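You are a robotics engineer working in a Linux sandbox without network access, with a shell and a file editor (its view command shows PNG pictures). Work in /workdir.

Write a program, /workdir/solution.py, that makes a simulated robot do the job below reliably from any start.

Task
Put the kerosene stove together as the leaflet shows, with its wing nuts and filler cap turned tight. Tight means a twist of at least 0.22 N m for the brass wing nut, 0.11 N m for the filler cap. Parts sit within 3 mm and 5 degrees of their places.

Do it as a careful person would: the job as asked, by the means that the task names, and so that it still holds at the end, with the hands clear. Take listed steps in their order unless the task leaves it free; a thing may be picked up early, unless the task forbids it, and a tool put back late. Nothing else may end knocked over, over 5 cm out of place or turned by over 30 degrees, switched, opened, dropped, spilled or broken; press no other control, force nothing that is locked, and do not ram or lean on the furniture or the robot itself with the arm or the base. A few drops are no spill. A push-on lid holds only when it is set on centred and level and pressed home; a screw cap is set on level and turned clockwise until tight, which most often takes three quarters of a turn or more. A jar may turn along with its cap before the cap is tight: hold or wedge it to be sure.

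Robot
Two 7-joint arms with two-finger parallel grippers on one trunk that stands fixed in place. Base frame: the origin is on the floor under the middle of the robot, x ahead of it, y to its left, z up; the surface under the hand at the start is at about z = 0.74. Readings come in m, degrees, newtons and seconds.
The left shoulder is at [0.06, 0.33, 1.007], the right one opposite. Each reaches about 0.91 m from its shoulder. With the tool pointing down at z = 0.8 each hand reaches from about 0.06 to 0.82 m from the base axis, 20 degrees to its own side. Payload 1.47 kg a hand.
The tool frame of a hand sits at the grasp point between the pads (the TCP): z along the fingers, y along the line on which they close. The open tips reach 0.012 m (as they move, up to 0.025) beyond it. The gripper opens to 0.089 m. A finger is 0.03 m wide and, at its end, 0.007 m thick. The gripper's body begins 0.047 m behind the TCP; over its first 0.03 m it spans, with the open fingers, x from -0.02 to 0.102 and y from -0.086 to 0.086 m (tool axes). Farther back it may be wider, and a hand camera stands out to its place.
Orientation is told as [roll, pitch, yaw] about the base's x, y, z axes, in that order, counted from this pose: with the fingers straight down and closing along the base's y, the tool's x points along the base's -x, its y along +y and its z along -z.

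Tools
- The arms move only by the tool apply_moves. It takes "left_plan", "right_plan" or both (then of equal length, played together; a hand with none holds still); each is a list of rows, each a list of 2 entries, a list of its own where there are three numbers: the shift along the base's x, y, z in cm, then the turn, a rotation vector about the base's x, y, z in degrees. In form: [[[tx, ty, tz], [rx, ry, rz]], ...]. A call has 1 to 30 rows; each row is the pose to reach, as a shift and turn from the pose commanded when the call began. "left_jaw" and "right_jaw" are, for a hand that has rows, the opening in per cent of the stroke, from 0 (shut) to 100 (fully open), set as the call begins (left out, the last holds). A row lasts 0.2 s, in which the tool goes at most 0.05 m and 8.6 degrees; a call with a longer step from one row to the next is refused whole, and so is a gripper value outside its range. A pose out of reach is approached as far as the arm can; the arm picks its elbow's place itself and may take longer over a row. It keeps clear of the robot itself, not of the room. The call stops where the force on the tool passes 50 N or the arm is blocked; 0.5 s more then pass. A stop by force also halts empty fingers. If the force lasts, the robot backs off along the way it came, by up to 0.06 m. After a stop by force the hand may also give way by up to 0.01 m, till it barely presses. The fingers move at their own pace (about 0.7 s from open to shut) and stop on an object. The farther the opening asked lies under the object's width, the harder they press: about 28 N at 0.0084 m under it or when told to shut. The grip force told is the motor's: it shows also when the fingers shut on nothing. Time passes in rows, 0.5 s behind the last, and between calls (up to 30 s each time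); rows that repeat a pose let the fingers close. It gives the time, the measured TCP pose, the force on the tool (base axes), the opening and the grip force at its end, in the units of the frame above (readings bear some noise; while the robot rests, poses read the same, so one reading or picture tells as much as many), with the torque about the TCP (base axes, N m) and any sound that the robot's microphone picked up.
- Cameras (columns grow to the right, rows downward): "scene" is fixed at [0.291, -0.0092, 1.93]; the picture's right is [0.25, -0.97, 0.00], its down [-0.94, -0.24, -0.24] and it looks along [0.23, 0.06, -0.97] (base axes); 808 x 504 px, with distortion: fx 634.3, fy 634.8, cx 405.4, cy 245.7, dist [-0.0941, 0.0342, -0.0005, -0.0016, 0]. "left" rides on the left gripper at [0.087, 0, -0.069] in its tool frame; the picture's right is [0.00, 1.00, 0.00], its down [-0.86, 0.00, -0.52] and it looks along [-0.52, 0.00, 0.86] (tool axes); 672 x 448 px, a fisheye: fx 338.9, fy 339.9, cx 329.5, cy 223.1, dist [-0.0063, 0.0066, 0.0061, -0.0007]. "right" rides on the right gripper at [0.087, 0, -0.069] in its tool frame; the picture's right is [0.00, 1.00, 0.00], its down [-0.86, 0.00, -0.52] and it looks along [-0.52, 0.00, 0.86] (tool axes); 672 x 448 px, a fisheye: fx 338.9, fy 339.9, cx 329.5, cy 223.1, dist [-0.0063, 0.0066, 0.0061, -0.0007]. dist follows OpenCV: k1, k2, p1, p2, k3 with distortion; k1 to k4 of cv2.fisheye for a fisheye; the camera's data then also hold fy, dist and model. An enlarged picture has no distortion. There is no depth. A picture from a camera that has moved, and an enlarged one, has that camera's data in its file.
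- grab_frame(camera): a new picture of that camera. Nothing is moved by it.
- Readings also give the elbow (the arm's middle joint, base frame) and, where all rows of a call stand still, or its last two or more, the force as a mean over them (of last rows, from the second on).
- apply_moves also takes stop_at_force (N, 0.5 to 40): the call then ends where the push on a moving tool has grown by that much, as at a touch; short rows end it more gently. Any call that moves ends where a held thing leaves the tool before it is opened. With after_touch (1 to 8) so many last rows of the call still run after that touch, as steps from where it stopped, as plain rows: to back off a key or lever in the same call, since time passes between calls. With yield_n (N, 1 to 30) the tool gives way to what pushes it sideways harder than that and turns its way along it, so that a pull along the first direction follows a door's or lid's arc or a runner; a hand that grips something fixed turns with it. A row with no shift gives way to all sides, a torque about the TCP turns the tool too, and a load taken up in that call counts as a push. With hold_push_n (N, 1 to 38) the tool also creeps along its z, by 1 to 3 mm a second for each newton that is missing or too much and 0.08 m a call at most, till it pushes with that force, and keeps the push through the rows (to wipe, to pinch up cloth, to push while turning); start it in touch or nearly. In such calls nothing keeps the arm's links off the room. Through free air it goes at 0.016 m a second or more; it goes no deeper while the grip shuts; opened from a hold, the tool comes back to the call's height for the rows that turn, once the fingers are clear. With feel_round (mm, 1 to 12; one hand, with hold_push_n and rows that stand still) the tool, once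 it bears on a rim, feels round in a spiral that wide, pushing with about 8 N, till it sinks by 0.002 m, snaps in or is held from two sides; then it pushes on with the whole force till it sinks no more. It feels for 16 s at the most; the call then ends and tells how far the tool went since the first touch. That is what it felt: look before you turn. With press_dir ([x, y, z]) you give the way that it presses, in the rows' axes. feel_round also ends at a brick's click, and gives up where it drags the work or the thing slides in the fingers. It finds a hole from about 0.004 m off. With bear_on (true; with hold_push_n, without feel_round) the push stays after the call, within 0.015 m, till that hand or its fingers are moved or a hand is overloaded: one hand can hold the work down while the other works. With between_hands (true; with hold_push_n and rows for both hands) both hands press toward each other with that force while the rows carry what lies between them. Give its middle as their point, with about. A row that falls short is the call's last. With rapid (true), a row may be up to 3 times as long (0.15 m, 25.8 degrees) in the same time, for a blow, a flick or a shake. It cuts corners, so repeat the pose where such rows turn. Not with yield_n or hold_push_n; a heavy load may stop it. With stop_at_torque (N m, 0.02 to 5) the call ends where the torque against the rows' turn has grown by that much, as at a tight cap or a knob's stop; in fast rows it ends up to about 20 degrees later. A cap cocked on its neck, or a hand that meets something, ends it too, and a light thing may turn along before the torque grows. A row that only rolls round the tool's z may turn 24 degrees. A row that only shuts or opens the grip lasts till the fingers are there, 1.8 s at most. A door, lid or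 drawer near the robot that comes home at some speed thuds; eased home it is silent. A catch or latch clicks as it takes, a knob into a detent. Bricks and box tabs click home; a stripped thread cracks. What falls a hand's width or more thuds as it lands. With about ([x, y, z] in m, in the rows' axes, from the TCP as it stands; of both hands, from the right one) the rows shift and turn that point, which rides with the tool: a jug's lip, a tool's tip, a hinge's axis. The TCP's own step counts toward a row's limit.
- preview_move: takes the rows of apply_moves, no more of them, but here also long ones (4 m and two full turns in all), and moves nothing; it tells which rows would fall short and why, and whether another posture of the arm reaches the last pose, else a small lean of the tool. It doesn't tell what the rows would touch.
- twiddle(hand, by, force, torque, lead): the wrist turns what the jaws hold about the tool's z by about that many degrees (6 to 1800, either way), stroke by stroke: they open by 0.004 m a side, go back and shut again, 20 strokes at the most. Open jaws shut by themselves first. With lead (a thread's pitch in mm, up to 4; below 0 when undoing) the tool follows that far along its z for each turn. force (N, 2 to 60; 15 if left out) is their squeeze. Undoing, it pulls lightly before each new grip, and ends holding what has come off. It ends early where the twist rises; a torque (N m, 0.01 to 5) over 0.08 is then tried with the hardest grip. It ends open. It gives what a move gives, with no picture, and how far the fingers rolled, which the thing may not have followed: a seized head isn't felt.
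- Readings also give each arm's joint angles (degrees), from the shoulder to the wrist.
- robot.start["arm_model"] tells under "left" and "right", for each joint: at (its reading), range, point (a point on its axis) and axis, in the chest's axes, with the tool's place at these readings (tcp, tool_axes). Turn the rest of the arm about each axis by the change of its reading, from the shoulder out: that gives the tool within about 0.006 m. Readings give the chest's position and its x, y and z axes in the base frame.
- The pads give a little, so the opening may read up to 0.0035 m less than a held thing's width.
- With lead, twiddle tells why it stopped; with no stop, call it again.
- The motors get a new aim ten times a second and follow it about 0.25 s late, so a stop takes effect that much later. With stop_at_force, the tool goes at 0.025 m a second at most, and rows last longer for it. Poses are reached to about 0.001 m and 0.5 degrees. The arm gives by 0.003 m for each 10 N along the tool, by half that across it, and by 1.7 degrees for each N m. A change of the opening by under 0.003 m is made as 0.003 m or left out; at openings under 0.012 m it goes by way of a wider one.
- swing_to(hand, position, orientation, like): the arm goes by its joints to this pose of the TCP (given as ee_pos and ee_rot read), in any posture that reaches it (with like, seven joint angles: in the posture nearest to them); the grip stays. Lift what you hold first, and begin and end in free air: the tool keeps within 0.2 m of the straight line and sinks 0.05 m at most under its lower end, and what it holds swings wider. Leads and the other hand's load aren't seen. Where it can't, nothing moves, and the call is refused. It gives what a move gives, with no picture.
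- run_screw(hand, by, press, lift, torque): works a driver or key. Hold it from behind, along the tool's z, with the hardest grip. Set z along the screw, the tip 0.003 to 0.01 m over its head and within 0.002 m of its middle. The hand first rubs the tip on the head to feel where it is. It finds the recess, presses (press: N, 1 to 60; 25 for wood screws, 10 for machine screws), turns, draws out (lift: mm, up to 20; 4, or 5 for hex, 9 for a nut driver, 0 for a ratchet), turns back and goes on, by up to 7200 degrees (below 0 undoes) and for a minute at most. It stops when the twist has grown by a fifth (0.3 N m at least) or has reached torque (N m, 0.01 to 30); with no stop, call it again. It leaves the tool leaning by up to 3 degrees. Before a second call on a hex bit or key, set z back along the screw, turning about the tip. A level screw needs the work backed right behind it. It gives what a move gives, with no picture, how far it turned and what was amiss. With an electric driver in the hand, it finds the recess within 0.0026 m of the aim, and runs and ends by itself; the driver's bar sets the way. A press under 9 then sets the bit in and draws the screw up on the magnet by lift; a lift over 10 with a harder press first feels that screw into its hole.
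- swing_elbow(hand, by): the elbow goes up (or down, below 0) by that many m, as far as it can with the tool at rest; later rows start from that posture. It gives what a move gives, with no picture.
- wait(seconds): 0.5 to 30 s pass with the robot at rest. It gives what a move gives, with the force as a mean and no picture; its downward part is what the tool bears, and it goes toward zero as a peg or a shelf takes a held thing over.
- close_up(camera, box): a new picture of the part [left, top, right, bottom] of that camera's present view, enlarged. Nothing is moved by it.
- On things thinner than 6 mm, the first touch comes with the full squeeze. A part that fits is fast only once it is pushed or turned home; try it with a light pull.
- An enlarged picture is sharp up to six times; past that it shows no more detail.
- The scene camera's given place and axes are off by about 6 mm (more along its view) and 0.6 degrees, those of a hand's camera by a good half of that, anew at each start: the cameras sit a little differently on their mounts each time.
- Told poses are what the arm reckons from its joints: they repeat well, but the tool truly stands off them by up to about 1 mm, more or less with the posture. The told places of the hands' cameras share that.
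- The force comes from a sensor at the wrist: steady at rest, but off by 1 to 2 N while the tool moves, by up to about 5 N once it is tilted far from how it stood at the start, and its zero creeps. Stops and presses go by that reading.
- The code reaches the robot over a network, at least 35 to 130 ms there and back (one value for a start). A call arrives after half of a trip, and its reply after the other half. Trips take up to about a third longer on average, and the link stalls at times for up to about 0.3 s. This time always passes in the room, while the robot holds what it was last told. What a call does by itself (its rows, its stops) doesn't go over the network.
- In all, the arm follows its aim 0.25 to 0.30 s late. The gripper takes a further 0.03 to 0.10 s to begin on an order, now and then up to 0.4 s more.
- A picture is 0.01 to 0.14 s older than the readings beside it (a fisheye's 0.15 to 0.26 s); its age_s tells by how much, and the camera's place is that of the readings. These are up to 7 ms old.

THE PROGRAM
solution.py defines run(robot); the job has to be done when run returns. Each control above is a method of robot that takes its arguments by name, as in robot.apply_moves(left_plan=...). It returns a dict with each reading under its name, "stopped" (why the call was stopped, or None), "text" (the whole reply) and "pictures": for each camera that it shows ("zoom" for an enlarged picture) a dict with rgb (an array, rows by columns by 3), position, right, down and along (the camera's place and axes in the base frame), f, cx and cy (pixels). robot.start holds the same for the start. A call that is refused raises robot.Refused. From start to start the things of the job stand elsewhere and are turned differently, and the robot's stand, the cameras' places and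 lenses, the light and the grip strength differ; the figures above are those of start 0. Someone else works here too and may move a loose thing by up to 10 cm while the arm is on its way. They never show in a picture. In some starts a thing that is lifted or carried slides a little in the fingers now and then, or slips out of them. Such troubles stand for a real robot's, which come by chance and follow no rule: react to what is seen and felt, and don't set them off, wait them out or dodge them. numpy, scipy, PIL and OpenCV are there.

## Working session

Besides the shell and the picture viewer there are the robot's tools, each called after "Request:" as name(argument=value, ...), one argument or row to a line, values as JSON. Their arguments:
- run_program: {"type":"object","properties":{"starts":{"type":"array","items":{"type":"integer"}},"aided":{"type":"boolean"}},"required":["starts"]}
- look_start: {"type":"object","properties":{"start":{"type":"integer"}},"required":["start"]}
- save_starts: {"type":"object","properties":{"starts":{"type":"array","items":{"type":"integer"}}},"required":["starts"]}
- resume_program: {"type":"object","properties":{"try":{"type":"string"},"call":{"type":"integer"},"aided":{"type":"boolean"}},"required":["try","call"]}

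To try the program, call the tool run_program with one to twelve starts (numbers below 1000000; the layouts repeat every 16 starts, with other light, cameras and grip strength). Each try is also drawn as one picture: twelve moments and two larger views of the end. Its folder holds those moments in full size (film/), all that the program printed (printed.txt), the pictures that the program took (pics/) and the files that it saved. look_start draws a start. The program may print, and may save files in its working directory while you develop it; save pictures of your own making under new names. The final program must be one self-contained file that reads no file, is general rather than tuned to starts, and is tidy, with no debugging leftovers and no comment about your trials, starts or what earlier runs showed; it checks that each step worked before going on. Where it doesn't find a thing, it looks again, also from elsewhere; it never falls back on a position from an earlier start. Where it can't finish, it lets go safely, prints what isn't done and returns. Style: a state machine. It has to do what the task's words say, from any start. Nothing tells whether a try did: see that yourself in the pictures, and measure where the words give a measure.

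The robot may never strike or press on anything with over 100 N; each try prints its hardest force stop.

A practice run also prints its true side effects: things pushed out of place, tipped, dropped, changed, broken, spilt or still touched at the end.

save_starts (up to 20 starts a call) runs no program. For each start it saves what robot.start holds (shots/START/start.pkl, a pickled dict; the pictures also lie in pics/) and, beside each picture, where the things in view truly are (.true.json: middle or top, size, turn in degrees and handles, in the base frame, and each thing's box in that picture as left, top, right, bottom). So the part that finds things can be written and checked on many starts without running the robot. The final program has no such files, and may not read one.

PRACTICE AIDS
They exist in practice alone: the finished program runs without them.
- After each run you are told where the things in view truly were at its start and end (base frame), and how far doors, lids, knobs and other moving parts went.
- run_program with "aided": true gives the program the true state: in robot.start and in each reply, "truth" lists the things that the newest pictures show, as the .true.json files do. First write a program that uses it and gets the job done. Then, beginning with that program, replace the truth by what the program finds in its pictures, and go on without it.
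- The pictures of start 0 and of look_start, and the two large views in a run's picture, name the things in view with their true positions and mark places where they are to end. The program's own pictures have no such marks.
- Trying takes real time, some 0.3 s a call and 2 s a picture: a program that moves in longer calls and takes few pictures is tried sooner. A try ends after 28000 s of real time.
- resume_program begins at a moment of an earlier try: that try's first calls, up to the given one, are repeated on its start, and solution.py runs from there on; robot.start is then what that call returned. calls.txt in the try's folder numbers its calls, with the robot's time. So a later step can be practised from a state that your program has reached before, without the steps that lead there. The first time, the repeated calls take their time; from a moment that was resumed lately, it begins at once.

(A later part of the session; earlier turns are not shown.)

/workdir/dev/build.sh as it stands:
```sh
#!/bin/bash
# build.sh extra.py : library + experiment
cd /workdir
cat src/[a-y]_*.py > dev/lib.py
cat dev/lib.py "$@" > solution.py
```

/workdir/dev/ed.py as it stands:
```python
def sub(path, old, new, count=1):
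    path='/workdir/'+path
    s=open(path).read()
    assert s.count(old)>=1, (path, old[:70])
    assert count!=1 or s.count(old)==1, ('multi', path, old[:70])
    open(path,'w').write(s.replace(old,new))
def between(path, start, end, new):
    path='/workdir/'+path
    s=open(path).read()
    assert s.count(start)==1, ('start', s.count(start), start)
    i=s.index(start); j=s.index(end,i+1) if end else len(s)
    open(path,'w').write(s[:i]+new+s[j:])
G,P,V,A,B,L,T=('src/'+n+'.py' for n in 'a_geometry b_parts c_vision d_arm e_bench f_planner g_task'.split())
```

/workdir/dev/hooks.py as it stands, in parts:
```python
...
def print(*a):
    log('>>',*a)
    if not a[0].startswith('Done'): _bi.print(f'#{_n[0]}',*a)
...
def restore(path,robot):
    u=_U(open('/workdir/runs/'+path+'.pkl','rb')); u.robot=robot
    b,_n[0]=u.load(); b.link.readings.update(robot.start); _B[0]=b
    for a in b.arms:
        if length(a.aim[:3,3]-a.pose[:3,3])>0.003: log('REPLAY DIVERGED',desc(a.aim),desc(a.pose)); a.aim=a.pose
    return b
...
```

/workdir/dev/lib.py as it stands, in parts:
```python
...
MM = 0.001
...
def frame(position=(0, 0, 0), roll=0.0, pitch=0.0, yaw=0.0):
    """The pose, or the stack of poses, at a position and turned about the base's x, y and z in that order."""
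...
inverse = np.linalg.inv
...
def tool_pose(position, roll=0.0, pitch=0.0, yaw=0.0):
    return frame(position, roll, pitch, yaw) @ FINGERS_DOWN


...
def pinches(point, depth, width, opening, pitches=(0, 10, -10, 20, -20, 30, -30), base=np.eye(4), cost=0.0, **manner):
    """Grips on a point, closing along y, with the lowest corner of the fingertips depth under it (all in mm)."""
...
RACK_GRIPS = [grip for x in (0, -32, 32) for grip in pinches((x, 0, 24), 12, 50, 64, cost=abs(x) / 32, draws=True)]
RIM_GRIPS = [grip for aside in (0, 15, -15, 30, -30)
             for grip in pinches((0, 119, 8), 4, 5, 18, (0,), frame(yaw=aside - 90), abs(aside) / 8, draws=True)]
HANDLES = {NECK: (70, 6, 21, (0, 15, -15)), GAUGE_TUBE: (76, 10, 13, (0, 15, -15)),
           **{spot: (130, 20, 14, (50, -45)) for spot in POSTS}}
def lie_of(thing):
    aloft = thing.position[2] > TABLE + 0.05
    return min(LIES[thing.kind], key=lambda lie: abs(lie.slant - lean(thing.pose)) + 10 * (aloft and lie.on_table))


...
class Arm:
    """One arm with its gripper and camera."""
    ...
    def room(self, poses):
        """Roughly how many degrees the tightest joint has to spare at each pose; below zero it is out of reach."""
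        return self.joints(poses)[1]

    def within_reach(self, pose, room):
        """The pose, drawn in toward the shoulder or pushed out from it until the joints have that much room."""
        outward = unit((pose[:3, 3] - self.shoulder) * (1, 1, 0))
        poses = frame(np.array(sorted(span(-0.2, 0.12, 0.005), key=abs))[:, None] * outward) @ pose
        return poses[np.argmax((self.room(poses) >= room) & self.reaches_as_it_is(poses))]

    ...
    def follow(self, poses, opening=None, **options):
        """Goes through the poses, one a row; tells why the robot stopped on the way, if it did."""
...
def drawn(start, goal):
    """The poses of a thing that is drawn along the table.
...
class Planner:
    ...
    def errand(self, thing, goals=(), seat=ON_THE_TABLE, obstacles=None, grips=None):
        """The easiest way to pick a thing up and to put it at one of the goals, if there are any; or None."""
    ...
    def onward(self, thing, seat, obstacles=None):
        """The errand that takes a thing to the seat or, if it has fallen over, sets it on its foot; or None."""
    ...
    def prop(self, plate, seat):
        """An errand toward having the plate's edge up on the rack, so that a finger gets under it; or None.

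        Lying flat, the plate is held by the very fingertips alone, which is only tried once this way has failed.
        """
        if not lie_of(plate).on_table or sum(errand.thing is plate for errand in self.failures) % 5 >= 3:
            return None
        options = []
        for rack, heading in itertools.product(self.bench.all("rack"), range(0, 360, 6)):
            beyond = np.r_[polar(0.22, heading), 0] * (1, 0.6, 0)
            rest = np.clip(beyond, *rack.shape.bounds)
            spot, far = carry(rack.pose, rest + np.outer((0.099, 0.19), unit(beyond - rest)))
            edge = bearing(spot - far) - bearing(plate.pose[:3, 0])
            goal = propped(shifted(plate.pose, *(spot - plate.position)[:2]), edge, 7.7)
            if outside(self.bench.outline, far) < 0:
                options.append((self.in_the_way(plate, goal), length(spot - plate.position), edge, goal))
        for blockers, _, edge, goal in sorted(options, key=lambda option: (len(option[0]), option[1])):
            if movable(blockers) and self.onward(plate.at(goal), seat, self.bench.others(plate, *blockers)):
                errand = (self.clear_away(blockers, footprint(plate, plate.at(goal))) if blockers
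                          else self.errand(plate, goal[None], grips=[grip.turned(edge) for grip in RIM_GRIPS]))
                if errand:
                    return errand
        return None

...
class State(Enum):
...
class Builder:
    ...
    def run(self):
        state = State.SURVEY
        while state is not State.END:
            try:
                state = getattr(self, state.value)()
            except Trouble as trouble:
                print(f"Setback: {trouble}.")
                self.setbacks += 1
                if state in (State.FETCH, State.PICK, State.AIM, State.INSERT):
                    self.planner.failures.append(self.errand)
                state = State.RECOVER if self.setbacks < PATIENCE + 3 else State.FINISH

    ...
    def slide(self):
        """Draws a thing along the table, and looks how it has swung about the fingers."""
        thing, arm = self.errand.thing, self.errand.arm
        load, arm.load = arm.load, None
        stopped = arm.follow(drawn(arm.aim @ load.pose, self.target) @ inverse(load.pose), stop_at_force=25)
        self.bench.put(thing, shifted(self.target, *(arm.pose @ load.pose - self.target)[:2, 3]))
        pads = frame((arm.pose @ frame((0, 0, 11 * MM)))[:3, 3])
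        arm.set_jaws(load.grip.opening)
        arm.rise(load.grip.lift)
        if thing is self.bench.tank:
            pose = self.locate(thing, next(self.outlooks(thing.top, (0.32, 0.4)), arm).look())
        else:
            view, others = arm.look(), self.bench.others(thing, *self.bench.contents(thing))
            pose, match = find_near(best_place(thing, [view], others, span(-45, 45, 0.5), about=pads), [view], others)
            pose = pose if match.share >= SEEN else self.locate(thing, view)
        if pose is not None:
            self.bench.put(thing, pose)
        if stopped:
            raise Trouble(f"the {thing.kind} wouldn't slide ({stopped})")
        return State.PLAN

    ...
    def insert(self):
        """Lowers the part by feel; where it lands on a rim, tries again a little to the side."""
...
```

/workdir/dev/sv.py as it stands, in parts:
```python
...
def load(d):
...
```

Request:
run_program(
  starts=[139,147],
)

```text
start 139: the program ran to its end; ended at 1650 s after 781 calls; force stops 0; side effects: none; picture: runs/055_start139/film.png
truly, at the start (base frame, m): stove tank middle [0.714, 0.162, 0.845], turned -89.0 degrees; stove wick middle [0.561, 0.54, 0.778], turned -94.0 degrees; stove wick middle [0.559, 0.508, 0.778], turned -94.0 degrees; stove wick middle [0.557, 0.476, 0.778], turned -94.0 degrees; stove wick middle [0.554, 0.444, 0.778], turned -94.0 degrees; stove wick middle [0.552, 0.413, 0.778], turned -94.0 degrees; stove wick middle [0.55, 0.381, 0.778], turned -94.0 degrees; fuel dipstick middle [0.513, 0.387, 0.746], turned -9.0 degrees; narrow flame sleeve middle [0.635, -0.354, 0.774], turned -13.0 degrees; flame spreader middle [0.773, -0.327, 0.754], turned -127.0 degrees; wide flame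 sleeve middle [0.589, -0.206, 0.779], turned -80.0 degrees; stove chimney middle [0.619, -0.06, 0.782], turned -93.0 degrees; stove top plate middle [0.755, 0.42, 0.746], turned -90.0 degrees; pan ring middle [0.814, -0.156, 0.76], turned -93.0 degrees; brass wing nut middle [0.682, 0.583, 0.749], turned -80.0 degrees; brass wing nut middle [0.559, 0.249, 0.749], turned 36.0 degrees
truly, at the end (base frame, m): stove tank middle [0.606, 0.168, 0.845], turned -89.0 degrees; stove wick middle [0.607, 0.134, 0.83], turned -86.0 degrees; stove wick middle [0.636, 0.152, 0.83], turned 152.0 degrees; stove wick middle [0.636, 0.186, 0.83], turned -150.0 degrees; stove wick middle [0.606, 0.202, 0.83], turned -88.0 degrees; stove wick middle [0.576, 0.184, 0.83], turned 154.0 degrees; stove wick middle [0.577, 0.15, 0.83], turned -150.0 degrees; fuel dipstick middle [0.655, 0.087, 0.825], turned 166.0 degrees; narrow flame sleeve middle [0.606, 0.168, 0.872], turned 123.0 degrees; flame spreader middle [0.607, 0.168, 0.912], turned -124.0 degrees; wide flame sleeve middle [0.607, 0.168, 0.877], turned 39.0 degrees; stove chimney middle [0.606, 0.168, 0.88], turned -17.0 degrees; stove top plate middle [0.606, 0.169, 0.936], turned 151.0 degrees; pan ring middle [0.614, 0.164, 0.946], turned -35.0 degrees; brass wing nut middle [0.702, 0.17, 0.942], turned -117.0 degrees; brass wing nut middle [0.56, 0.084, 0.942], turned -147.0 degrees
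#781 The stove is put together.

start 147: the program ran to its end; ended at 1069 s after 541 calls; force stops 0; side effects: none; picture: runs/055_start147/film.png
truly, at the start (base frame, m): stove tank middle [0.725, 0.15, 0.845], turned -90.0 degrees; stove wick middle [0.571, 0.518, 0.778], turned -80.0 degrees; stove wick middle [0.577, 0.487, 0.778], turned -80.0 degrees; stove wick middle [0.582, 0.455, 0.778], turned -80.0 degrees; stove wick middle [0.588, 0.424, 0.778], turned -80.0 degrees; stove wick middle [0.594, 0.393, 0.778], turned -80.0 degrees; stove wick middle [0.6, 0.361, 0.778], turned -80.0 degrees; fuel dipstick middle [0.707, 0.34, 0.746], turned -172.0 degrees; narrow flame sleeve middle [0.627, -0.341, 0.774], turned 107.0 degrees; flame spreader middle [0.779, -0.343, 0.754], turned 126.0 degrees; wide flame sleeve middle [0.614, -0.222, 0.779], turned 15.0 degrees; stove chimney middle [0.607, -0.066, 0.782], turned -82.0 degrees; stove top plate middle [0.787, 0.519, 0.746], turned -178.0 degrees; pan ring middle [0.814, -0.116, 0.76], turned -94.0 degrees; brass wing nut middle [0.84, 0.329, 0.749], turned -114.0 degrees; brass wing nut middle [0.558, 0.276, 0.749], turned -144.0 degrees
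truly, at the end (base frame, m): stove tank middle [0.601, 0.154, 0.845], turned -92.0 degrees; stove wick middle [0.6, 0.12, 0.83], turned -86.0 degrees; stove wick middle [0.603, 0.188, 0.83], turned -95.0 degrees; fuel dipstick middle [0.645, 0.071, 0.825], turned 163.0 degrees; narrow flame sleeve middle [0.601, 0.154, 0.872], turned -120.0 degrees; flame spreader middle [0.601, 0.154, 0.912], turned 139.0 degrees; wide flame sleeve middle [0.601, 0.154, 0.877], turned 113.0 degrees; stove chimney middle [0.601, 0.154, 0.88], turned -129.0 degrees; stove top plate middle [0.85, 0.465, 0.746], turned -180.0 degrees; pan ring middle [0.814, -0.116, 0.76], turned -94.0 degrees; brass wing nut middle [0.84, 0.329, 0.749], turned -115.0 degrees; brass wing nut middle [0.714, -0.191, 0.749], turned -150.0 degrees; brass wing nut middle [0.702, -0.055, 0.749], turned 180.0 degrees; filler cap middle [0.508, 0.157, 0.811], turned 17.0 degrees
#446 Setback: the fingers didn't close on the plate as they should.
#450 The plate stands elsewhere now.
#460 Setback: the plate wouldn't slide (it fell short).
#464 The plate stands elsewhere now.
#464 The nut stands elsewhere now.
#466 The nut stands elsewhere now.
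#468 The plate stands elsewhere now.
#478 Setback: the plate wouldn't slide (it fell short).
#490 Setback: the plate wouldn't slide (it fell short).
#502 Setback: the plate wouldn't slide (it fell short).
#514 Setback: the plate wouldn't slide (it fell short).
#526 Setback: the plate wouldn't slide (it fell short).
#538 Setback: the plate wouldn't slide (it fell short).
#541 Not done: plate, nut, nut, nut, pan ring.
```

```bash
cd /workdir; for d in runs/055_*; do cp -al $d/pics $d/kept; done; cat dev/seg.sh; dev/seg.sh 055_start147 425 492 220
```

```text
#!/bin/bash
# seg.sh dir from to [width]: log between call numbers
awk -v a=$2 -v b=$3 '/^#[0-9]+ /{n=substr($1,2)+0} n>=a&&n<=b' /workdir/runs/$1/log.txt | sed -E 's/ *\| q .*//; s/ +/ /g; s/-0\.0+([, ])/0\1/g; s/([ ,RFTdrs])0\.0+([, ])/\10\2/g' | grep -vE "${X:-^$}" | cut -c1-${4:-140}
#427 t871 l1 force=4 P565.4,-26.0,933.7 R0,0.0,-135.0 F0.3,0.2,0.2 T-0.03,0.05,0 w22.0/0
#428 t876 l20 force=4 P564.9,-26.3,838.8 R-0.1,0,-135.0 F0.4,0,0.1 T0.02,0.06,0 w22.0/0
#429 t877 l1 jaw=0 P564.8,-26.2,839.0 R-0.1,0.1,-135.0 F0,0.2,0.6 T0.03,0.08,0 w4.8/20
#430 t879 l7 P565.2,-26.1,933.8 R-0.2,0,-135.0 F0.3,0,-1.1 T0.06,0.09,0.01 w4.8/20
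== aim chimney real 1022
#431 t882 l13 P602.4,211.1,1075.2 R-0.2,0.4,178.1 F0.1,0,-0.9 T0.08,0.02,0 w4.8/20
 fit look_at_stove tank M(0.78,439) d-0.6,0.2,0 r0,0,0.1 s0.1
#433 t883 l2 P602.1,210.9,1041.8 R-0.2,0.3,178.2 F0.3,0,-1.3 T0.08,0.05,0 w4.8/20
 find_held look_at_load chimney M(0.82,174) d0,-1.0,0.7 r1.0,0,0.0 s0.1
 find_exactly look_at_guide tank M(0.80,157) d-1.7,0.4,0 r0,0.0,0 s0.1
== insert chimney real 1030
#435 t886 l5 force=4 P601.0,212.4,1020.9 R0.8,0,178.2 F0.5,-0.3,-1.1 T0.14,0.08,0.01 w4.8/20
#436 t887 l7 force=4 P600.7,212.4,1008.9 R0.8,-0.1,178.2 F0.1,0.1,-1.4 T0.07,0.02,0 w4.8/20
#437 t891 l14 force=4 P600.8,212.2,943.8 R0.8,-0.1,178.2 F0.3,-0.1,-0.9 T0.10,0.04,0 w4.8/19
== release chimney real 1039
#438 t892 l1 jaw=14.6 P600.8,212.3,944.0 R0.8,0,178.2 F0.3,-0.1,0 T0.02,0.05,0 w12.8/0
#439 t893 l4 P600.6,212.4,1004.1 R0.8,0,178.2 F0.4,-0.1,0.2 T0.02,0.07,-0.01 w12.8/0
== check chimney real 1041
 find_exactly look_at_guide tank M(0.81,189) d1.0,-0.9,0 r0,0.0,0.1 s0.2
 fit looks_seated chimney M(0.89,212) d0.2,0.2,-0.3 r0,0.1,0 s0.1
>> Done: chimney.
== plan plate real 1042
 errand plate left RELAY [700.2,495.7,756.1 | -7.2,2.8,-58.1] 1.5 -0,0,100 -> 8,0,100 cpu 2
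== fetch plate real 1044
#441 t899 l15 jaw=20.2 P667.2,497.1,862.8 R0.2,0,100.2 F0.4,-0.3,-0.3 T0.05,0.10,0 w18.0/0
 fit review plate M(0.68,316) d-1.5,-4.1,-0.1 r0,0,-1.0 s-1.5
 fit review rack M(0.69,133) d1.9,-1.9,0 r0,0,-0.6 s-0.5
 find_near fetch plate M(0.81,401) d3.4,0.8,0.1 r0,-0.1,-0.1 s-0.0
== pick plate real 1050
#444 t900 l1 force=4 P670.9,498.6,863.5 R0.1,0,100.2 F0.4,0,-0.2 T0,0.06,-0.01 w18.0/0
#445 t905 l20 force=4 P671.2,498.4,768.9 R0.1,0,100.2 F0.4,0.1,0.2 T-0.01,0.07,0.02 w18.0/0
#446 t906 l1 jaw=0 P671.3,498.4,769.0 R0.1,0,100.2 F0.6,0.1,0.2 T-0.01,0.09,0.02 w0.0/17
>> Setback: the fingers didn't close on the plate as they should.
== recover plate real 1056
#447 t907 l1 jaw=11.2 P671.2,498.4,769.0 R0.1,0,100.2 F0.3,0.3,0.4 T-0.04,0.05,0.02 w9.9/0
#448 t908 l4 P670.8,499.1,829.2 R0.1,0,100.2 F0.4,-0.1,0.1 T0.02,0.08,0.01 w9.9/0
== plan plate real 1058
 errand plate left RELAY [700.2,495.7,756.2 | -7.1,2.8,-58.2] 1.8 0,0,-80 -> -8,0,-80 cpu 2
== fetch plate real 1060
#449 t916 l24 jaw=20.2 P671.1,498.4,864.1 R0.3,-0.1,-79.6 F0.4,0.1,0.2 T0.01,0.06,-0.01 w18.0/0
 fit review plate M(0.05,23) d1.7,-1.0,0 r0,0,-0.3 s0.1
 search review plate 0 [(0.54, '[865.1,472.4,740.0 | 0,0,-57.9]')]
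>> The plate stands elsewhere now.
 fit review rack M(0.75,198) d1.3,1.4,-0.1 r0,0,0 s-0.5
 fit review nut M(0.68,69) d0.2,0.7,0 r0,0,-0.8 s-0.4
== plan plate real 1067
 errand plate left RELAY [704.3,473.3,756.1 | -7.2,2.9,-58.0] 3.8 -0,0,-80 -> -8,0,-80 cpu 3
== fetch plate real 1070
#451 t921 l4 jaw=20.2 P747.8,451.1,863.4 R0,0.0,-79.7 F0.2,0.1,0.2 T-0.01,0.04,0 w18.0/0
 fit review plate M(0.71,347) d1.3,-1.7,0 r0,0,0.6 s0.5
 fit review rack M(0.69,185) d1.3,0.5,0 r0,0,-0.3 s-0.3
 fit review nut M(0.73,11) d3.3,-2.2,0 r0,0,-0.5 s-0.0
 find_near fetch plate M(0.75,375) d0.3,-1.5,0 r0,0.0,0.6 s-0.0
== pick plate real 1076
#454 t922 l1 force=4 P748.8,448.2,864.1 R0,0.0,-79.2 F0.5,0.2,0.4 T-0.02,0.07,0 w18.0/0
#455 t927 l20 force=4 P748.1,448.2,768.9 R0.1,0,-79.2 F0.3,-0.3,0.6 T0.03,0.04,0.01 w18.0/0
#456 t928 l1 jaw=0 P748.4,448.6,769.6 R0.2,0,-79.2 F-0.4,1.0,1.1 T0.04,-0.04,0.05 w3.3/18
== slide plate real 1082
#457 t929 l30 force=25 P751.4,448.8,789.9 R-5.1,0,-79.2 F-0.1,-0.3,-0.9 T0.01,-0.07,-0.11 w3.3/18
#458 t931 l1 jaw=20.2 P750.8,449.1,790.6 R-5.2,0,-79.2 F0.5,0,0.0 T0.01,0.08,0 w18.0/0
#459 t932 l2 P750.1,449.0,809.8 R-5.1,0,-79.2 F0.5,0.1,-0.1 T-0.01,0.07,0 w18.0/0
 find_near slide plate M(0.23,64) d-1.2,-0.8,0 r0,0.0,-0.1 s-0.2
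 fit slide plate M(0.25,73) d-0.6,2.6,0 r0,0.0,-0.7 s-0.2
 search slide plate 0 [(0.43, '[865.3,466.1,740.1 | 0,0,60.6]')]
>> Setback: the plate wouldn't slide (it fell short).
== recover plate real 1089
#461 t935 l1 jaw=31.5 P750.1,448.9,809.7 R-5.1,0,-79.2 F0.3,-0.1,0.1 T0.03,0.04,-0.01 w27.9/0
#462 t936 l2 P747.9,448.9,829.1 R-5.0,-0.1,-79.0 F0.3,0.1,-0.2 T0.01,0.04,0.01 w27.9/0
== plan plate real 1092
 errand plate left RELAY [708.4,450.7,756.2 | -7.2,2.6,-59.6] 3.8 0,-0,-80 -> -8,-0,-80 cpu 3
== fetch plate real 1095
#463 t940 l2 jaw=20.2 P746.7,444.9,863.2 R-0.2,-0.1,-79.6 F0.4,0.3,-1.1 T-0.04,0.07,0.02 w18.0/0
 fit review plate M(0.17,82) d-2.8,-0.4,0 r0,0.0,-1.9 s-0.5
 search review plate 0 [(0.46, '[853.1,469.9,740.0 | 0,0,-57.2]')]
>> The plate stands elsewhere now.
 fit review rack M(0.68,175) d2.6,-0.4,0 r0,0,-0.3 s-0.4
 fit review nut M(0.82,18) d-5.9,4.6,0 r0,0,3.6 s0.1
>> The nut stands elsewhere now.
== plan plate real 1099
 errand plate left RELAY [708.5,450.7,756.1 | -7.1,2.9,-57.4] 3.3 -0,0,-80 -> -8,0,-80 cpu 2
== fetch plate real 1101
#465 t944 l2 jaw=20.2 P734.6,448.8,864.0 R-0.1,-0.1,-79.5 F0.4,0.2,-0.2 T-0.01,0.07,0 w18.0/0
 fit review plate M(0.45,224) d7.3,-1.9,0 r0,0,-0.6 s0.3
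 fit review rack M(0.68,174) d1.6,2.9,0 r0,0,-0.2 s-0.4
 fit review nut M(0.38,25) d-1.2,-1.4,0 r0,0.0,-9.0 s0.3
 search review nut 0 [(0.37, '[834.9,346.1,740.0 | 0,0,51.2]')]
>> The nut stands elsewhere now.
== plan plate real 1104
 errand plate left RELAY [708.5,450.7,756.1 | -7.1,2.9,-57.4] 3.3 -0,0,-80 -> -8,0,-80 cpu 2
== fetch plate real 1106
#467 t947 l2 jaw=20.2 P734.7,448.8,864.1 R-0.1,-0.1,-79.5 F0.4,0,0.1 T0.02,0.07,0 w18.0/0
 fit review plate M(0.15,76) d1.3,-2.8,0 r0,0,-1.9 s0.4
 search review plate 0 [(0.59, '[863.5,466.6,740.0 | 0,0,60.5]')]
>> The plate stands elsewhere now.
 fit review rack M(0.69,177) d1.7,1.3,0 r0,0,-0.3 s-0.4
 fit review nut M(0.41,39) d-0.2,0.5,0 r0,0,4.0 s-0.2
== plan plate real 1109
 errand plate left RELAY [712.6,428.1,756.1 | -7.2,2.7,-59.7] 3.7 -0,0,-80 -> -8,0,-80 cpu 2
== fetch plate real 1112
#469 t950 l2 jaw=20.2 P745.5,445.6,864.4 R-0.1,-0.1,-79.5 F0.3,0,0.0 T0.01,0.05,-0.01 w18.0/0
 fit review plate M(0.68,327) d-0.5,0,0 r0,0.0,0 s-0.3
 fit review rack M(0.70,176) d1.7,1.7,0 r0,0,-0.3 s-0.3
 fit review nut M(0.46,26) d-1.5,-0.5,0 r0,0,1.8 s-0.0
 find_near fetch plate M(0.76,375) d0.5,-0.3,0 r0,0,0 s0.1
== pick plate real 1116
#472 t952 l1 force=4 P746.7,445.3,864.8 R-0.1,-0.1,-79.5 F0.2,0,0.5 T0,0.05,0 w18.0/0
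#473 t956 l20 force=4 P746.1,445.3,769.1 R-0.1,-0.1,-79.5 F0.3,-0.1,0.2 T0.03,0.05,0.01 w18.0/0
#474 t958 l1 jaw=0 P746.6,445.4,769.6 R0.1,-0.1,-79.5 F1.3,0.2,1.5 T0.06,-0.09,0.02 w3.3/18
== slide plate real 1123
#475 t961 l30 force=25 P750.4,446.0,792.0 R-5.5,0,-79.5 F0.6,-0.1,-0.6 T-0.01,-0.10,-0.02 w3.3/19
#476 t962 l1 jaw=20.2 P749.0,445.6,792.1 R-5.6,0,-79.5 F0.1,-0.1,0.2 T0.02,0.02,0 w18.0/0
#477 t963 l2 P747.7,445.7,811.3 R-5.6,0,-79.6 F0.5,0,0.2 T0.02,0.08,0 w18.0/0
 find_near slide plate M(0.25,66) d-2.0,1.1,0 r-2.6,-1.0,-20.3 s-0.0
 fit slide plate M(0.13,40) d-1.6,0,0.0 r0,0,-1.0 s0.1
 search slide plate 0 [(0.4, '[861.4,465.7,740.0 | 0,0,-59.7]')]
>> Setback: the plate wouldn't slide (it fell short).
== recover plate real 1130
#479 t966 l1 jaw=31.5 P747.6,445.6,810.9 R-5.7,0,-79.6 F0.4,0.1,0 T0.01,0.08,0 w27.9/0
#480 t968 l2 P747.0,445.3,831.8 R-5.4,0,-79.5 F0.2,-0.1,0.1 T0.02,0.03,0 w27.9/0
== plan plate real 1134
 errand plate left RELAY [712.6,428.1,756.1 | -7.3,2.6,-59.8] 3.6 -0,-0,-80 -> -8,-0,-80 cpu 2
== fetch plate real 1136
#481 t972 l2 jaw=20.2 P743.8,444.8,863.8 R-0.5,0,-79.5 F0.5,0,0.2 T0.01,0.08,-0.01 w18.0/0
 fit review plate M(0.70,335) d-0.2,0.9,0 r0,0.0,0.1 s-0.2
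 fit review rack M(0.69,172) d1.9,2.2,0 r0,0,-0.3 s-0.2
 fit review nut M(0.43,29) d0.7,0.5,0 r0,0,-6.2 s-0.1
 find_near fetch plate M(0.77,382) d0.6,0.2,0 r0,0.0,0.1 s0.2
== pick plate real 1141
#484 t974 l1 force=4 P743.9,444.7,864.0 R-0.5,0,-79.5 F0.5,0.2,0.2 T-0.02,0.07,-0.01 w18.0/0
#485 t978 l20 force=4 P744.2,444.2,769.0 R-0.4,0,-79.5 F1.0,-0.1,1.5 T0.04,0.08,0 w18.0/0
#486 t980 l1 jaw=0 P744.2,444.2,769.2 R-0.1,0,-79.5 F-0.5,-0.2,1.2 T0.04,0,0.00 w3.3/19
== slide plate real 1147
#487 t981 l30 force=25 P748.5,445.6,792.6 R-5.8,0,-79.6 F0.6,0,-0.8 T0,-0.07,-0.01 w3.3/18
#488 t982 l1 jaw=20.2 P747.9,444.8,792.6 R-5.8,0,-79.5 F0.6,-0.1,0.2 T0.02,0.09,0 w18.0/0
#489 t983 l2 P746.4,444.4,811.2 R-5.9,0,-79.6 F0.1,-0.4,-0.1 T0.07,0.02,0 w18.0/0
 find_near slide plate M(0.24,56) d-0.9,3.2,0 r-3.3,-1.8,-23.8 s0.0
 fit slide plate M(0.13,38) d-0.6,0.8,0 r0,0,-0.5 s-0.0
 search slide plate 0 [(0.43, '[857.5,466.1,739.9 | 0,0,60.6]')]
>> Setback: the plate wouldn't slide (it fell short).
== recover plate real 1154
#491 t986 l1 jaw=31.5 P746.8,444.2,811.7 R-5.8,0,-79.5 F0.5,-0.1,0.2 T0.03,0.06,0.01 w27.9/0
#492 t988 l2 P745.6,444.3,831.5 R-5.7,0,-79.5 F0.5,-0.4,0.6 T0.06,0.07,-0.01 w27.9/0
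== plan plate real 1157
 errand plate left RELAY [712.6,428.1,756.1 | -7.2,2.7,-59.6] 3.5 -0,0,-80 -> -8,0,-80 cpu 3
== fetch plate real 1160
```

View /workdir/runs/055_start147/film.png

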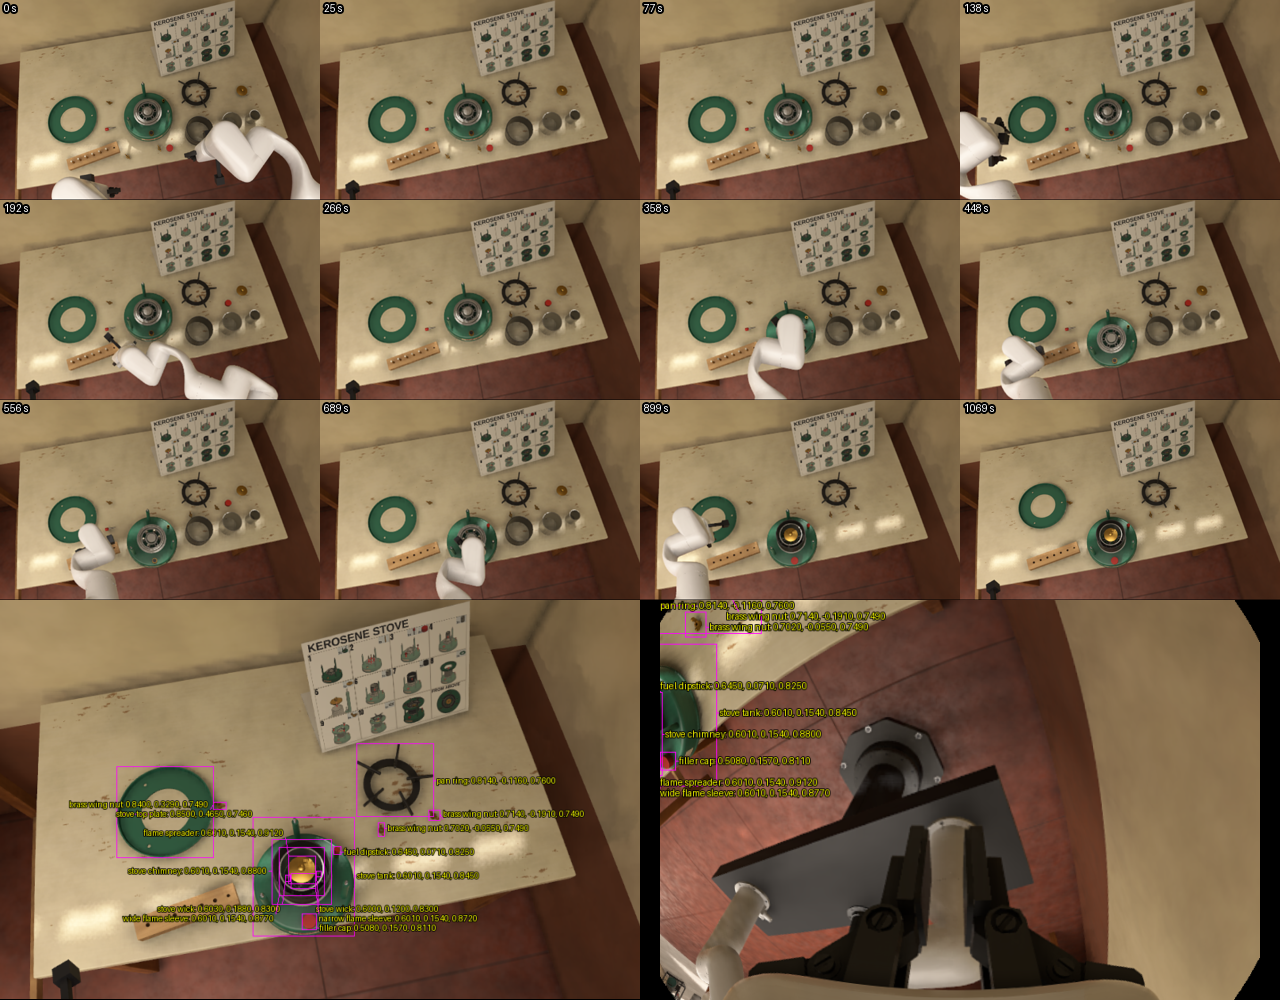

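```bash
cd /workdir; ls dev/*.py | tr '\n' ' '; ls runs/055_start147/*.pkl | tail -15 | tr '\n' ' '; grep -l "restore(" dev/*.py | head; python3 - <<'E'
import sys; sys.path.insert(0,'/workdir/dev')
from lib import *
a=Arm.__new__(Arm); a.outward=1; a.shoulder=np.array([0.06,0.33,1.007])
for p,r in (((.7504,.446,.792),(-5.5,0,-79.5)),((.7466,.4454,.7696),(0,0,-79.5)),((.7466,.4454,.864),(0,0,-79.5)),((.755,.447,.815),(-11,0,-79.5))):
    print(p,r,a.room(tool_pose(p,*r)))
for roll in (0,10,20):
    print(roll,[ (round(R,2),round(float(a.room(tool_pose((0.06+R,0.33,0.864),roll,0,-90))),1)) for R in np.arange(0.68,0.82,0.02)])
E
sed -n 1,130p src/b_parts.py
```

```text
dev/ba.py dev/cal.py dev/cal2.py dev/col.py dev/conf.py dev/dbg1.py dev/det.py dev/e1.py dev/e10.py dev/e11.py dev/e12.py dev/e13.py dev/e14.py dev/e15.py dev/e16.py dev/e17.py dev/e18.py dev/e2.py dev/e20.py dev/e21.py dev/e22.py dev/e23.py dev/e24.py dev/e25.py dev/e26.py dev/e27.py dev/e3.py dev/e4.py dev/e5.py dev/e6.py dev/e7.py dev/e8.py dev/e9.py dev/ed.py dev/fitdip.py dev/fitprof.py dev/fitw.py dev/fitw2.py dev/gv.py dev/held.py dev/held2.py dev/hooks.py dev/ins.py dev/kin.py dev/lay.py dev/lay2.py dev/lib.py dev/map.py dev/mock.py dev/mockf.py dev/mont.py dev/nuts.py dev/nv.py dev/old_task.py dev/pecks.py dev/pk.py dev/pv.py dev/reg.py dev/rv.py dev/slips.py dev/st.py dev/sv.py dev/t.py dev/t1.py dev/t2.py dev/t5.py dev/top.py dev/tw.py dev/v_.py dev/vis.py dev/xlib.py runs/055_start147/p0404.pkl runs/055_start147/p0421.pkl runs/055_start147/p0440.pkl runs/055_start147/p0448.pkl runs/055_start147/p0450.pkl runs/055_start147/p0462.pkl runs/055_start147/p0464.pkl runs/055_start147/p0466.pkl runs/055_start147/p0468.pkl runs/055_start147/p0480.pkl runs/055_start147/p0492.pkl runs/055_start147/p0504.pkl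 runs/055_start147/p0516.pkl runs/055_start147/p0528.pkl runs/055_start147/p0540.pkl dev/e12.py
dev/e13.py
dev/e14.py
dev/e15.py
dev/e16.py
dev/e17.py
dev/e18.py
dev/hooks.py
(0.7504, 0.446, 0.792) (-5.5, 0, -79.5) -2.557693542919859
(0.7466, 0.4454, 0.7696) (0, 0, -79.5) 9.008192535265414
(0.7466, 0.4454, 0.864) (0, 0, -79.5) 5.574349366082476
(0.755, 0.447, 0.815) (-11, 0, -79.5) -15.032915565118632
0 [(np.float64(0.68), 12.0), (np.float64(0.7), 4.1), (np.float64(0.72), -3.8), (np.float64(0.74), -11.7), (np.float64(0.76), -19.6), (np.float64(0.78), -27.5), (np.float64(0.8), -35.4)]
10 [(np.float64(0.68), 29.5), (np.float64(0.7), 21.6), (np.float64(0.72), 13.7), (np.float64(0.74), 5.8), (np.float64(0.76), -2.1), (np.float64(0.78), -10.1), (np.float64(0.8), -18.0)]
20 [(np.float64(0.68), 19.8), (np.float64(0.7), 22.3), (np.float64(0.72), 25.2), (np.float64(0.74), 22.1), (np.float64(0.76), 14.2), (np.float64(0.78), 6.2), (np.float64(0.8), -1.7)]


# ------------------------------------------------------------------------------------------------- parts

WICK_TUBES = [polar(34, angle) for angle in range(0, 360, 60)]
POSTS = [polar(96, angle) for angle in (90, 210, 330)]
NECK = polar(93, -90)
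GAUGE_TUBE = polar(94.5, 30)
RACK_HOLES = [(x, 0, 8) for x in range(-90, 71, 32)]
BARS = range(0, 360, 72)


def sleeve(outer, height):
    return Shape([Tube(outer, outer - 3, 0, height)],
                 [circle(outer, height), circle(outer - 3, height), circle(outer, 0)],
                 [Flank((outer, outer), (4, height - 4))])


def wing(yaw):
    profile = [(6.5, 9.3), (7.5, 15), (10, 17.5), (13, 18), (16, 16.5), (17, 13), (15, 8.5), (7.5, 3)]
    return [polyline(*[(x, y, z) for x, z in profile], yaw=yaw, step=1.5) for y in (-1.7, 1.7)]


SHAPES = {
    "tank": Shape(
        [Tube(114, 0, 0, 60), Tube(36, 0, 60, 91), Tube(64, 41, 91, 98.2), Tube(53.9, 48.8, 98, 106.2),
         Tube(27, 0, 91, 98.2), Tube(19, 0, 98, 110.2), Tube(10.4, 8.7, 60, 76.2, NECK),
         Tube(6.6, 4.4, 60, 84.2, GAUGE_TUBE)]
        + [Tube(7.3, 5.3, 60, 101.2, at) for at in WICK_TUBES]
        + [tube for at in POSTS for tube in (Tube(7, 0, 60, 190, at), Tube(3, 0, 190, 211, at))],
        [circle(19, 110.2), circle(22.05, 98.2), circle(27, 98.2), circle(41, 98.2), circle(48.8, 106.2),
         circle(53.9, 106.2), circle(64, 98.2)]
        + [circle(radius, 101.2, at) for at in WICK_TUBES for radius in (5.3, 7.3)]
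        + [circle(radius, 76.2, NECK) for radius in (8.7, 10.4)]
        + [circle(radius, 84.2, GAUGE_TUBE) for radius in (4.4, 6.6)]
        + [edge for at in POSTS for edge in (circle(7, 190, at), circle(2.2, 211, at))],
        [flank for at in POSTS for flank in (Flank((7, 7), (110, 186), at), Flank((3, 3), (193, 209), at))],
        period=360),
    "rack": Shape(
        [Box((-120, 120), (-25, 25), (0, 32))],
        [polyline((-120, -25, z), (120, -25, z), (120, 25, z), (-120, 25, z), (-120, -25, z)) for z in (0, 32)],
        period=180),
    "wick": Shape([Tube(3.9, 0, 2, 58.5), Tube(3, 0, 0, 60)], [circle(4, 51.3)],
                  lathe((0, 0), (3, 0), (4, 2.2), (4, 51.3)) + lathe((3.85, 51.3), (3.85, 59.15), (0, 60))),
    "dipstick": Shape(
        [Tube(3, 0, 2.7, 33.5), Tube(1.5, 0, 0, 2.7), Tube(7.4, 0, 36.5, 48.2), Tube(5, 0, 33.5, 51)], [circle(5, 51)],
        lathe((0, 0), (1.5, 0), (3, 2.7), (3, 33.5)) + lathe((0, 33.5), (5.5, 33.5), (7.5, 36.5), (7.5, 48.2), (5, 51)),
        step=4 * MM, heart=42.25 * MM),
    "cap": Shape(
        [Tube(15.4, 11.5, 0, 16.5), Tube(14.7, 0, 14, 17)], [circle(11.5, 0), circle(15.45, 0), circle(14.75, 17)],
        lathe((15.45, 0), (15.45, 16.3), (14.75, 17))),
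    "narrow sleeve": sleeve(26, 68),
    "wide sleeve": sleeve(46, 78),
    "chimney": sleeve(60, 84),
    "spreader": Shape([Tube(22, 0, 0, 6), Tube(28, 0, 6, 9), Tube(7.5, 0, 9, 28)],
                      [circle(28, 9), circle(28, 6)], [Flank((7.5, 7.5), (16, 25))]),
    "plate": Shape(
        [Tube(120.5, 62.2, 0, 2.5), Tube(120.5, 117.5, 0, 12)],
        [circle(120.5, 12), circle(117.5, 12), circle(120.5, 0), circle(62.2, 2.5)]
        + [circle(4, 2.5, at) for at in POSTS], period=120),
    "nut": Shape(
        [Tube(7, 3.15, 0, 9), Box((6, 17), (-1.7, 1.7), (7, 17)), Box((6, 17), (-1.7, 1.7), (7, 17), 180)],
        [circle(7.5, 0), circle(6.8, 9.3), circle(3.35, 9.3), *wing(0), *wing(180)],
        lathe((7.5, 0), (6.8, 9.3)), period=180, step=4 * MM),
    "pan ring": Shape(
        [Tube(60, 54, 0, 6), Tube(72, 54, 6, 10)]
        + [box for yaw in BARS for box in (Box((34, 101), (-3, 3), (29, 41), yaw),
                                           Box((56, 70), (-3, 3), (10, 29), yaw))],
        [circle(72, 10), circle(54, 10)]
        + [polyline((36, y, z), (99, y, z), yaw=yaw, step=5) for yaw in BARS for y in (-3, 3) for z in (29, 41)],
        period=72),
}


def fingertip(opening):
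    """How far the fingertips reach beyond the TCP; the fingers swing on links."""
    return math.sqrt(0.055 ** 2 - (0.035465 - (0.089 - opening) / 2) ** 2) - 0.030039


def hand_shape(opening):
    """The hand with its camera, in the tool frame."""
    return hand_with_gap(round(2 * opening / MM) / 2)


@functools.cache
def hand_with_gap(gap):
    half, tip = gap / 2, fingertip(gap * MM) / MM
    fingers = [box for side in (-1, 1) for box in (
        Box((-15, 15), (side * half, side * (half + 7)), (tip - 42, tip)),
        Box((-11, 11), (side * (half + 7), side * (half + 13.5)), (tip - 42, tip - 9)),
        Box((-15, 15), (side * (half - 10), side * (half + 19)), (tip - 58, tip - 38)),
        Box((-8, 8), (side * half, side * min(half + 50, 87)), (-95, tip - 52)))]
    body = [Box((-28, 32), (-51, 51), (-150, -45)), Box((-58, -28), (-20, 20), (-120, -80)),
            Box((92, 112), (-18, 18), (-102, -62)), Box((70, 92), (-18, 18), (-102, -74)),
            Box((30, 80), (-5, 5), (-135, -100)), Tube(48, 0, -290, -150)]
    shape = Shape(fingers + body, step=22 * MM)
    front = np.vstack([box.skin(9 * MM) for box in fingers[2::4] + fingers[3::4] + body[:4]])
    skin = np.vstack([shape.skin[shape.skin[:, 2] < -0.1], front[front[:, 2] > -0.1]]
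                     + [box.skin(6 * MM) for box in fingers[0::4] + fingers[1::4]])
    shape.skin = skin[np.min([solid.distance(skin) for solid in shape.solids], 0) > -MM]
    shape.solids = fingers + body[:1]
    return shape


LOOSE = 4.5 * MM


@dataclass
class Grip:
    """A way to hold a part: the tool's pose in the part's frame and the part's width there, give or take tolerance.

    The hand comes down from lift above, with the jaws at opening, goes the last bit, thrust, along its fingers,
    and feels up to sink farther for the table. It carries the part at a share of its usual pace, or draws it along
    the table, and opens by play to let go.
    """
    pose: np.ndarray
    width: float
    opening: float
    cost: float = 0.0
    lift: float = 0.095
    thrust: float = 0.0
    sink: float = 0.0
    tolerance: float = LOOSE
    pace: float = 1.0
    draws: bool = False
    play: float = 8 * MM

    @property
    def release(self):
        return max(self.width + self.play, 13 * MM)
```

```bash
cd /workdir; cat dev/e18.py | head -30; python3 - <<'E'
import sys; sys.path.insert(0,'/workdir/dev')
from ed import *
sub(T,'''        stopped = arm.follow(drawn(arm.aim @ load.pose, self.target) @ inverse(load.pose), stop_at_force=25)
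''','''        poses = drawn(arm.aim @ load.pose, self.target) @ inverse(load.pose)
        room = min(4, arm.room(poses[[0, -1]]).min())
        stopped = arm.follow([arm.within_reach(pose, room) for pose in poses], stop_at_force=25)
''')
sub(T,'''(State.FETCH, State.PICK, State.AIM, State.INSERT)''','''(State.FETCH, State.PICK, State.SLIDE, State.AIM, State.INSERT)''')
sub(P,'''RIM_GRIPS = [grip for aside in (0, 15, -15, 30, -30)
             for grip in pinches((0, 119, 8), 4, 5, 18, (0,), frame(yaw=aside - 90), abs(aside) / 8, draws=True)]
''','''RIM_GRIPS = [grip for roll, aside in itertools.product((0, -12), (0, 15, -15, 30, -30))
             for rim in [frame(yaw=aside - 90) @ frame((0, 119 * MM, 8 * MM), roll)]
             for grip in pinches((0, 0, 0), 4, 5, 18, (0,), rim, abs(aside) / 8 + abs(roll) / 2, draws=True)]
''')
sub(L,'''        if not lie_of(plate).on_table or sum(errand.thing is plate for errand in self.failures) % 5 >= 3:
            return None
''','''        failed = sum(errand.thing is plate for errand in self.failures) % 5 >= 3
        if not lie_of(plate).on_table or failed and self.onward(plate, seat):
            return None
''')
E
cat > dev/r1.py <<'E'
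def run(robot):
    b=restore('055_start147/p0448',robot)
    first=[State.PLAN]
    b.survey=lambda: State.PLAN
    def stop(self=b,f=b.tick_off):
        f(); b.seats.clear()
    b.tick_off=stop
    globals()['save']=lambda *a:None
    b.run()
E
dev/build.sh dev/hooks.py dev/r1.py
```

```text
def run(robot):
    b=restore('017_start0/surveyed',robot); a=b.arms[1]; B=b.bench; th=B.all('pan ring')[0]
    flange=lambda z,roll=0: pinches((0,0,z+1),1,20,34,(0,),frame(yaw=-54)@frame((0,62*MM,0),roll=roll))
    for name,grips in (('flange1',flange(1.5)),('flange3',flange(3)),('bar46',pinches((46,0,36),9,6,22,(0,))),('bar52',pinches((52,0,36),9,6,22,(0,))),('bar46deep',pinches((46,0,36),16,6,22,(0,)))):
        log('==',name)
        GRIPS['pan ring']=(grips,BARS)
        e=B.errand(th,arms=[a]); b.fetch(e)
        goal=th.pose@e.grip.pose
        a.settle(shifted(goal,z=LIFT),0.5*MM); a.go(shifted(goal,z=0.045)); a.touch(goal); a.set_jaws(0); shot(a,name+'_closed')
        z0=a.aim.copy(); held=inverse(a.pose)@th.pose
        def measure(tag):
            v=a.look(); pad=a.pose@frame((0,0,0.018)); best=None
            for r,p in [(0,0),(0,6),(0,-6),(6,0),(-6,0)]:
                t=th.at(pad@frame(roll=r,pitch=p)@inverse(pad)@a.pose@held)
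                pose,m=fit(t,[v],[],(2*MM,2*MM,2*MM,5,5,2),pad,np.r_[5*MM,4*MM,3*MM,FINE])
                if best is None or m.count>best[1].count: best=pose,m
            log('  ',tag,desc(inverse(pad)@best[0]@inverse(a.pose@held)@pad),best[1]); overlay(name+tag,v,[th.at(best[0])])
        a.follow([shifted(z0,z=h*MM) for h in (10,25,45,60,60,60)]); measure('up')
        a.follow([*straight(a.aim,shifted(z0,-0.1,0,0.2)),*straight(shifted(z0,-0.1,0,0.2),shifted(z0,z=0.06))]); b.link.call('wait',seconds=10); measure('later')
        a.touch(shifted(z0,z=0.5*MM),6); a.set_jaws(e.grip.opening); a.go(shifted(a.aim,z=0.09))
```

Request:
resume_program(
  try="055_start147",
  call=448,
)

```text
start 147: the program ran to its end; ended at 972 s after 32 calls; force stops 0; side effects: none; picture: runs/056_start147/film.png
truly, at the start (base frame, m): stove tank middle [0.725, 0.15, 0.845], turned -90.0 degrees; stove wick middle [0.571, 0.518, 0.778], turned -80.0 degrees; stove wick middle [0.577, 0.487, 0.778], turned -80.0 degrees; stove wick middle [0.582, 0.455, 0.778], turned -80.0 degrees; stove wick middle [0.588, 0.424, 0.778], turned -80.0 degrees; stove wick middle [0.594, 0.393, 0.778], turned -80.0 degrees; stove wick middle [0.6, 0.361, 0.778], turned -80.0 degrees; fuel dipstick middle [0.707, 0.34, 0.746], turned -172.0 degrees; narrow flame sleeve middle [0.627, -0.341, 0.774], turned 107.0 degrees; flame spreader middle [0.779, -0.343, 0.754], turned 126.0 degrees; wide flame sleeve middle [0.614, -0.222, 0.779], turned 15.0 degrees; stove chimney middle [0.607, -0.066, 0.782], turned -82.0 degrees; stove top plate middle [0.787, 0.519, 0.746], turned -178.0 degrees; pan ring middle [0.814, -0.116, 0.76], turned -94.0 degrees; brass wing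 nut middle [0.84, 0.329, 0.749], turned -114.0 degrees; brass wing nut middle [0.558, 0.276, 0.749], turned -144.0 degrees
truly, at the end (base frame, m): stove tank middle [0.601, 0.154, 0.845], turned -92.0 degrees; stove wick middle [0.6, 0.12, 0.83], turned -86.0 degrees; stove wick middle [0.603, 0.188, 0.83], turned -95.0 degrees; fuel dipstick middle [0.645, 0.071, 0.825], turned 163.0 degrees; narrow flame sleeve middle [0.601, 0.154, 0.872], turned -120.0 degrees; flame spreader middle [0.601, 0.154, 0.912], turned 139.0 degrees; wide flame sleeve middle [0.601, 0.154, 0.877], turned 113.0 degrees; stove chimney middle [0.601, 0.154, 0.88], turned -129.0 degrees; stove top plate middle [0.601, 0.154, 0.936], turned 28.0 degrees; pan ring middle [0.814, -0.116, 0.76], turned -94.0 degrees; brass wing nut middle [0.839, 0.329, 0.749], turned -113.0 degrees; brass wing nut middle [0.714, -0.191, 0.749], turned -150.0 degrees; brass wing nut middle [0.702, -0.055, 0.749], turned 180.0 degrees; filler cap middle [0.508, 0.157, 0.811], turned 17.0 degrees
#450 The plate stands elsewhere now.
#480 The stove is put together.
```

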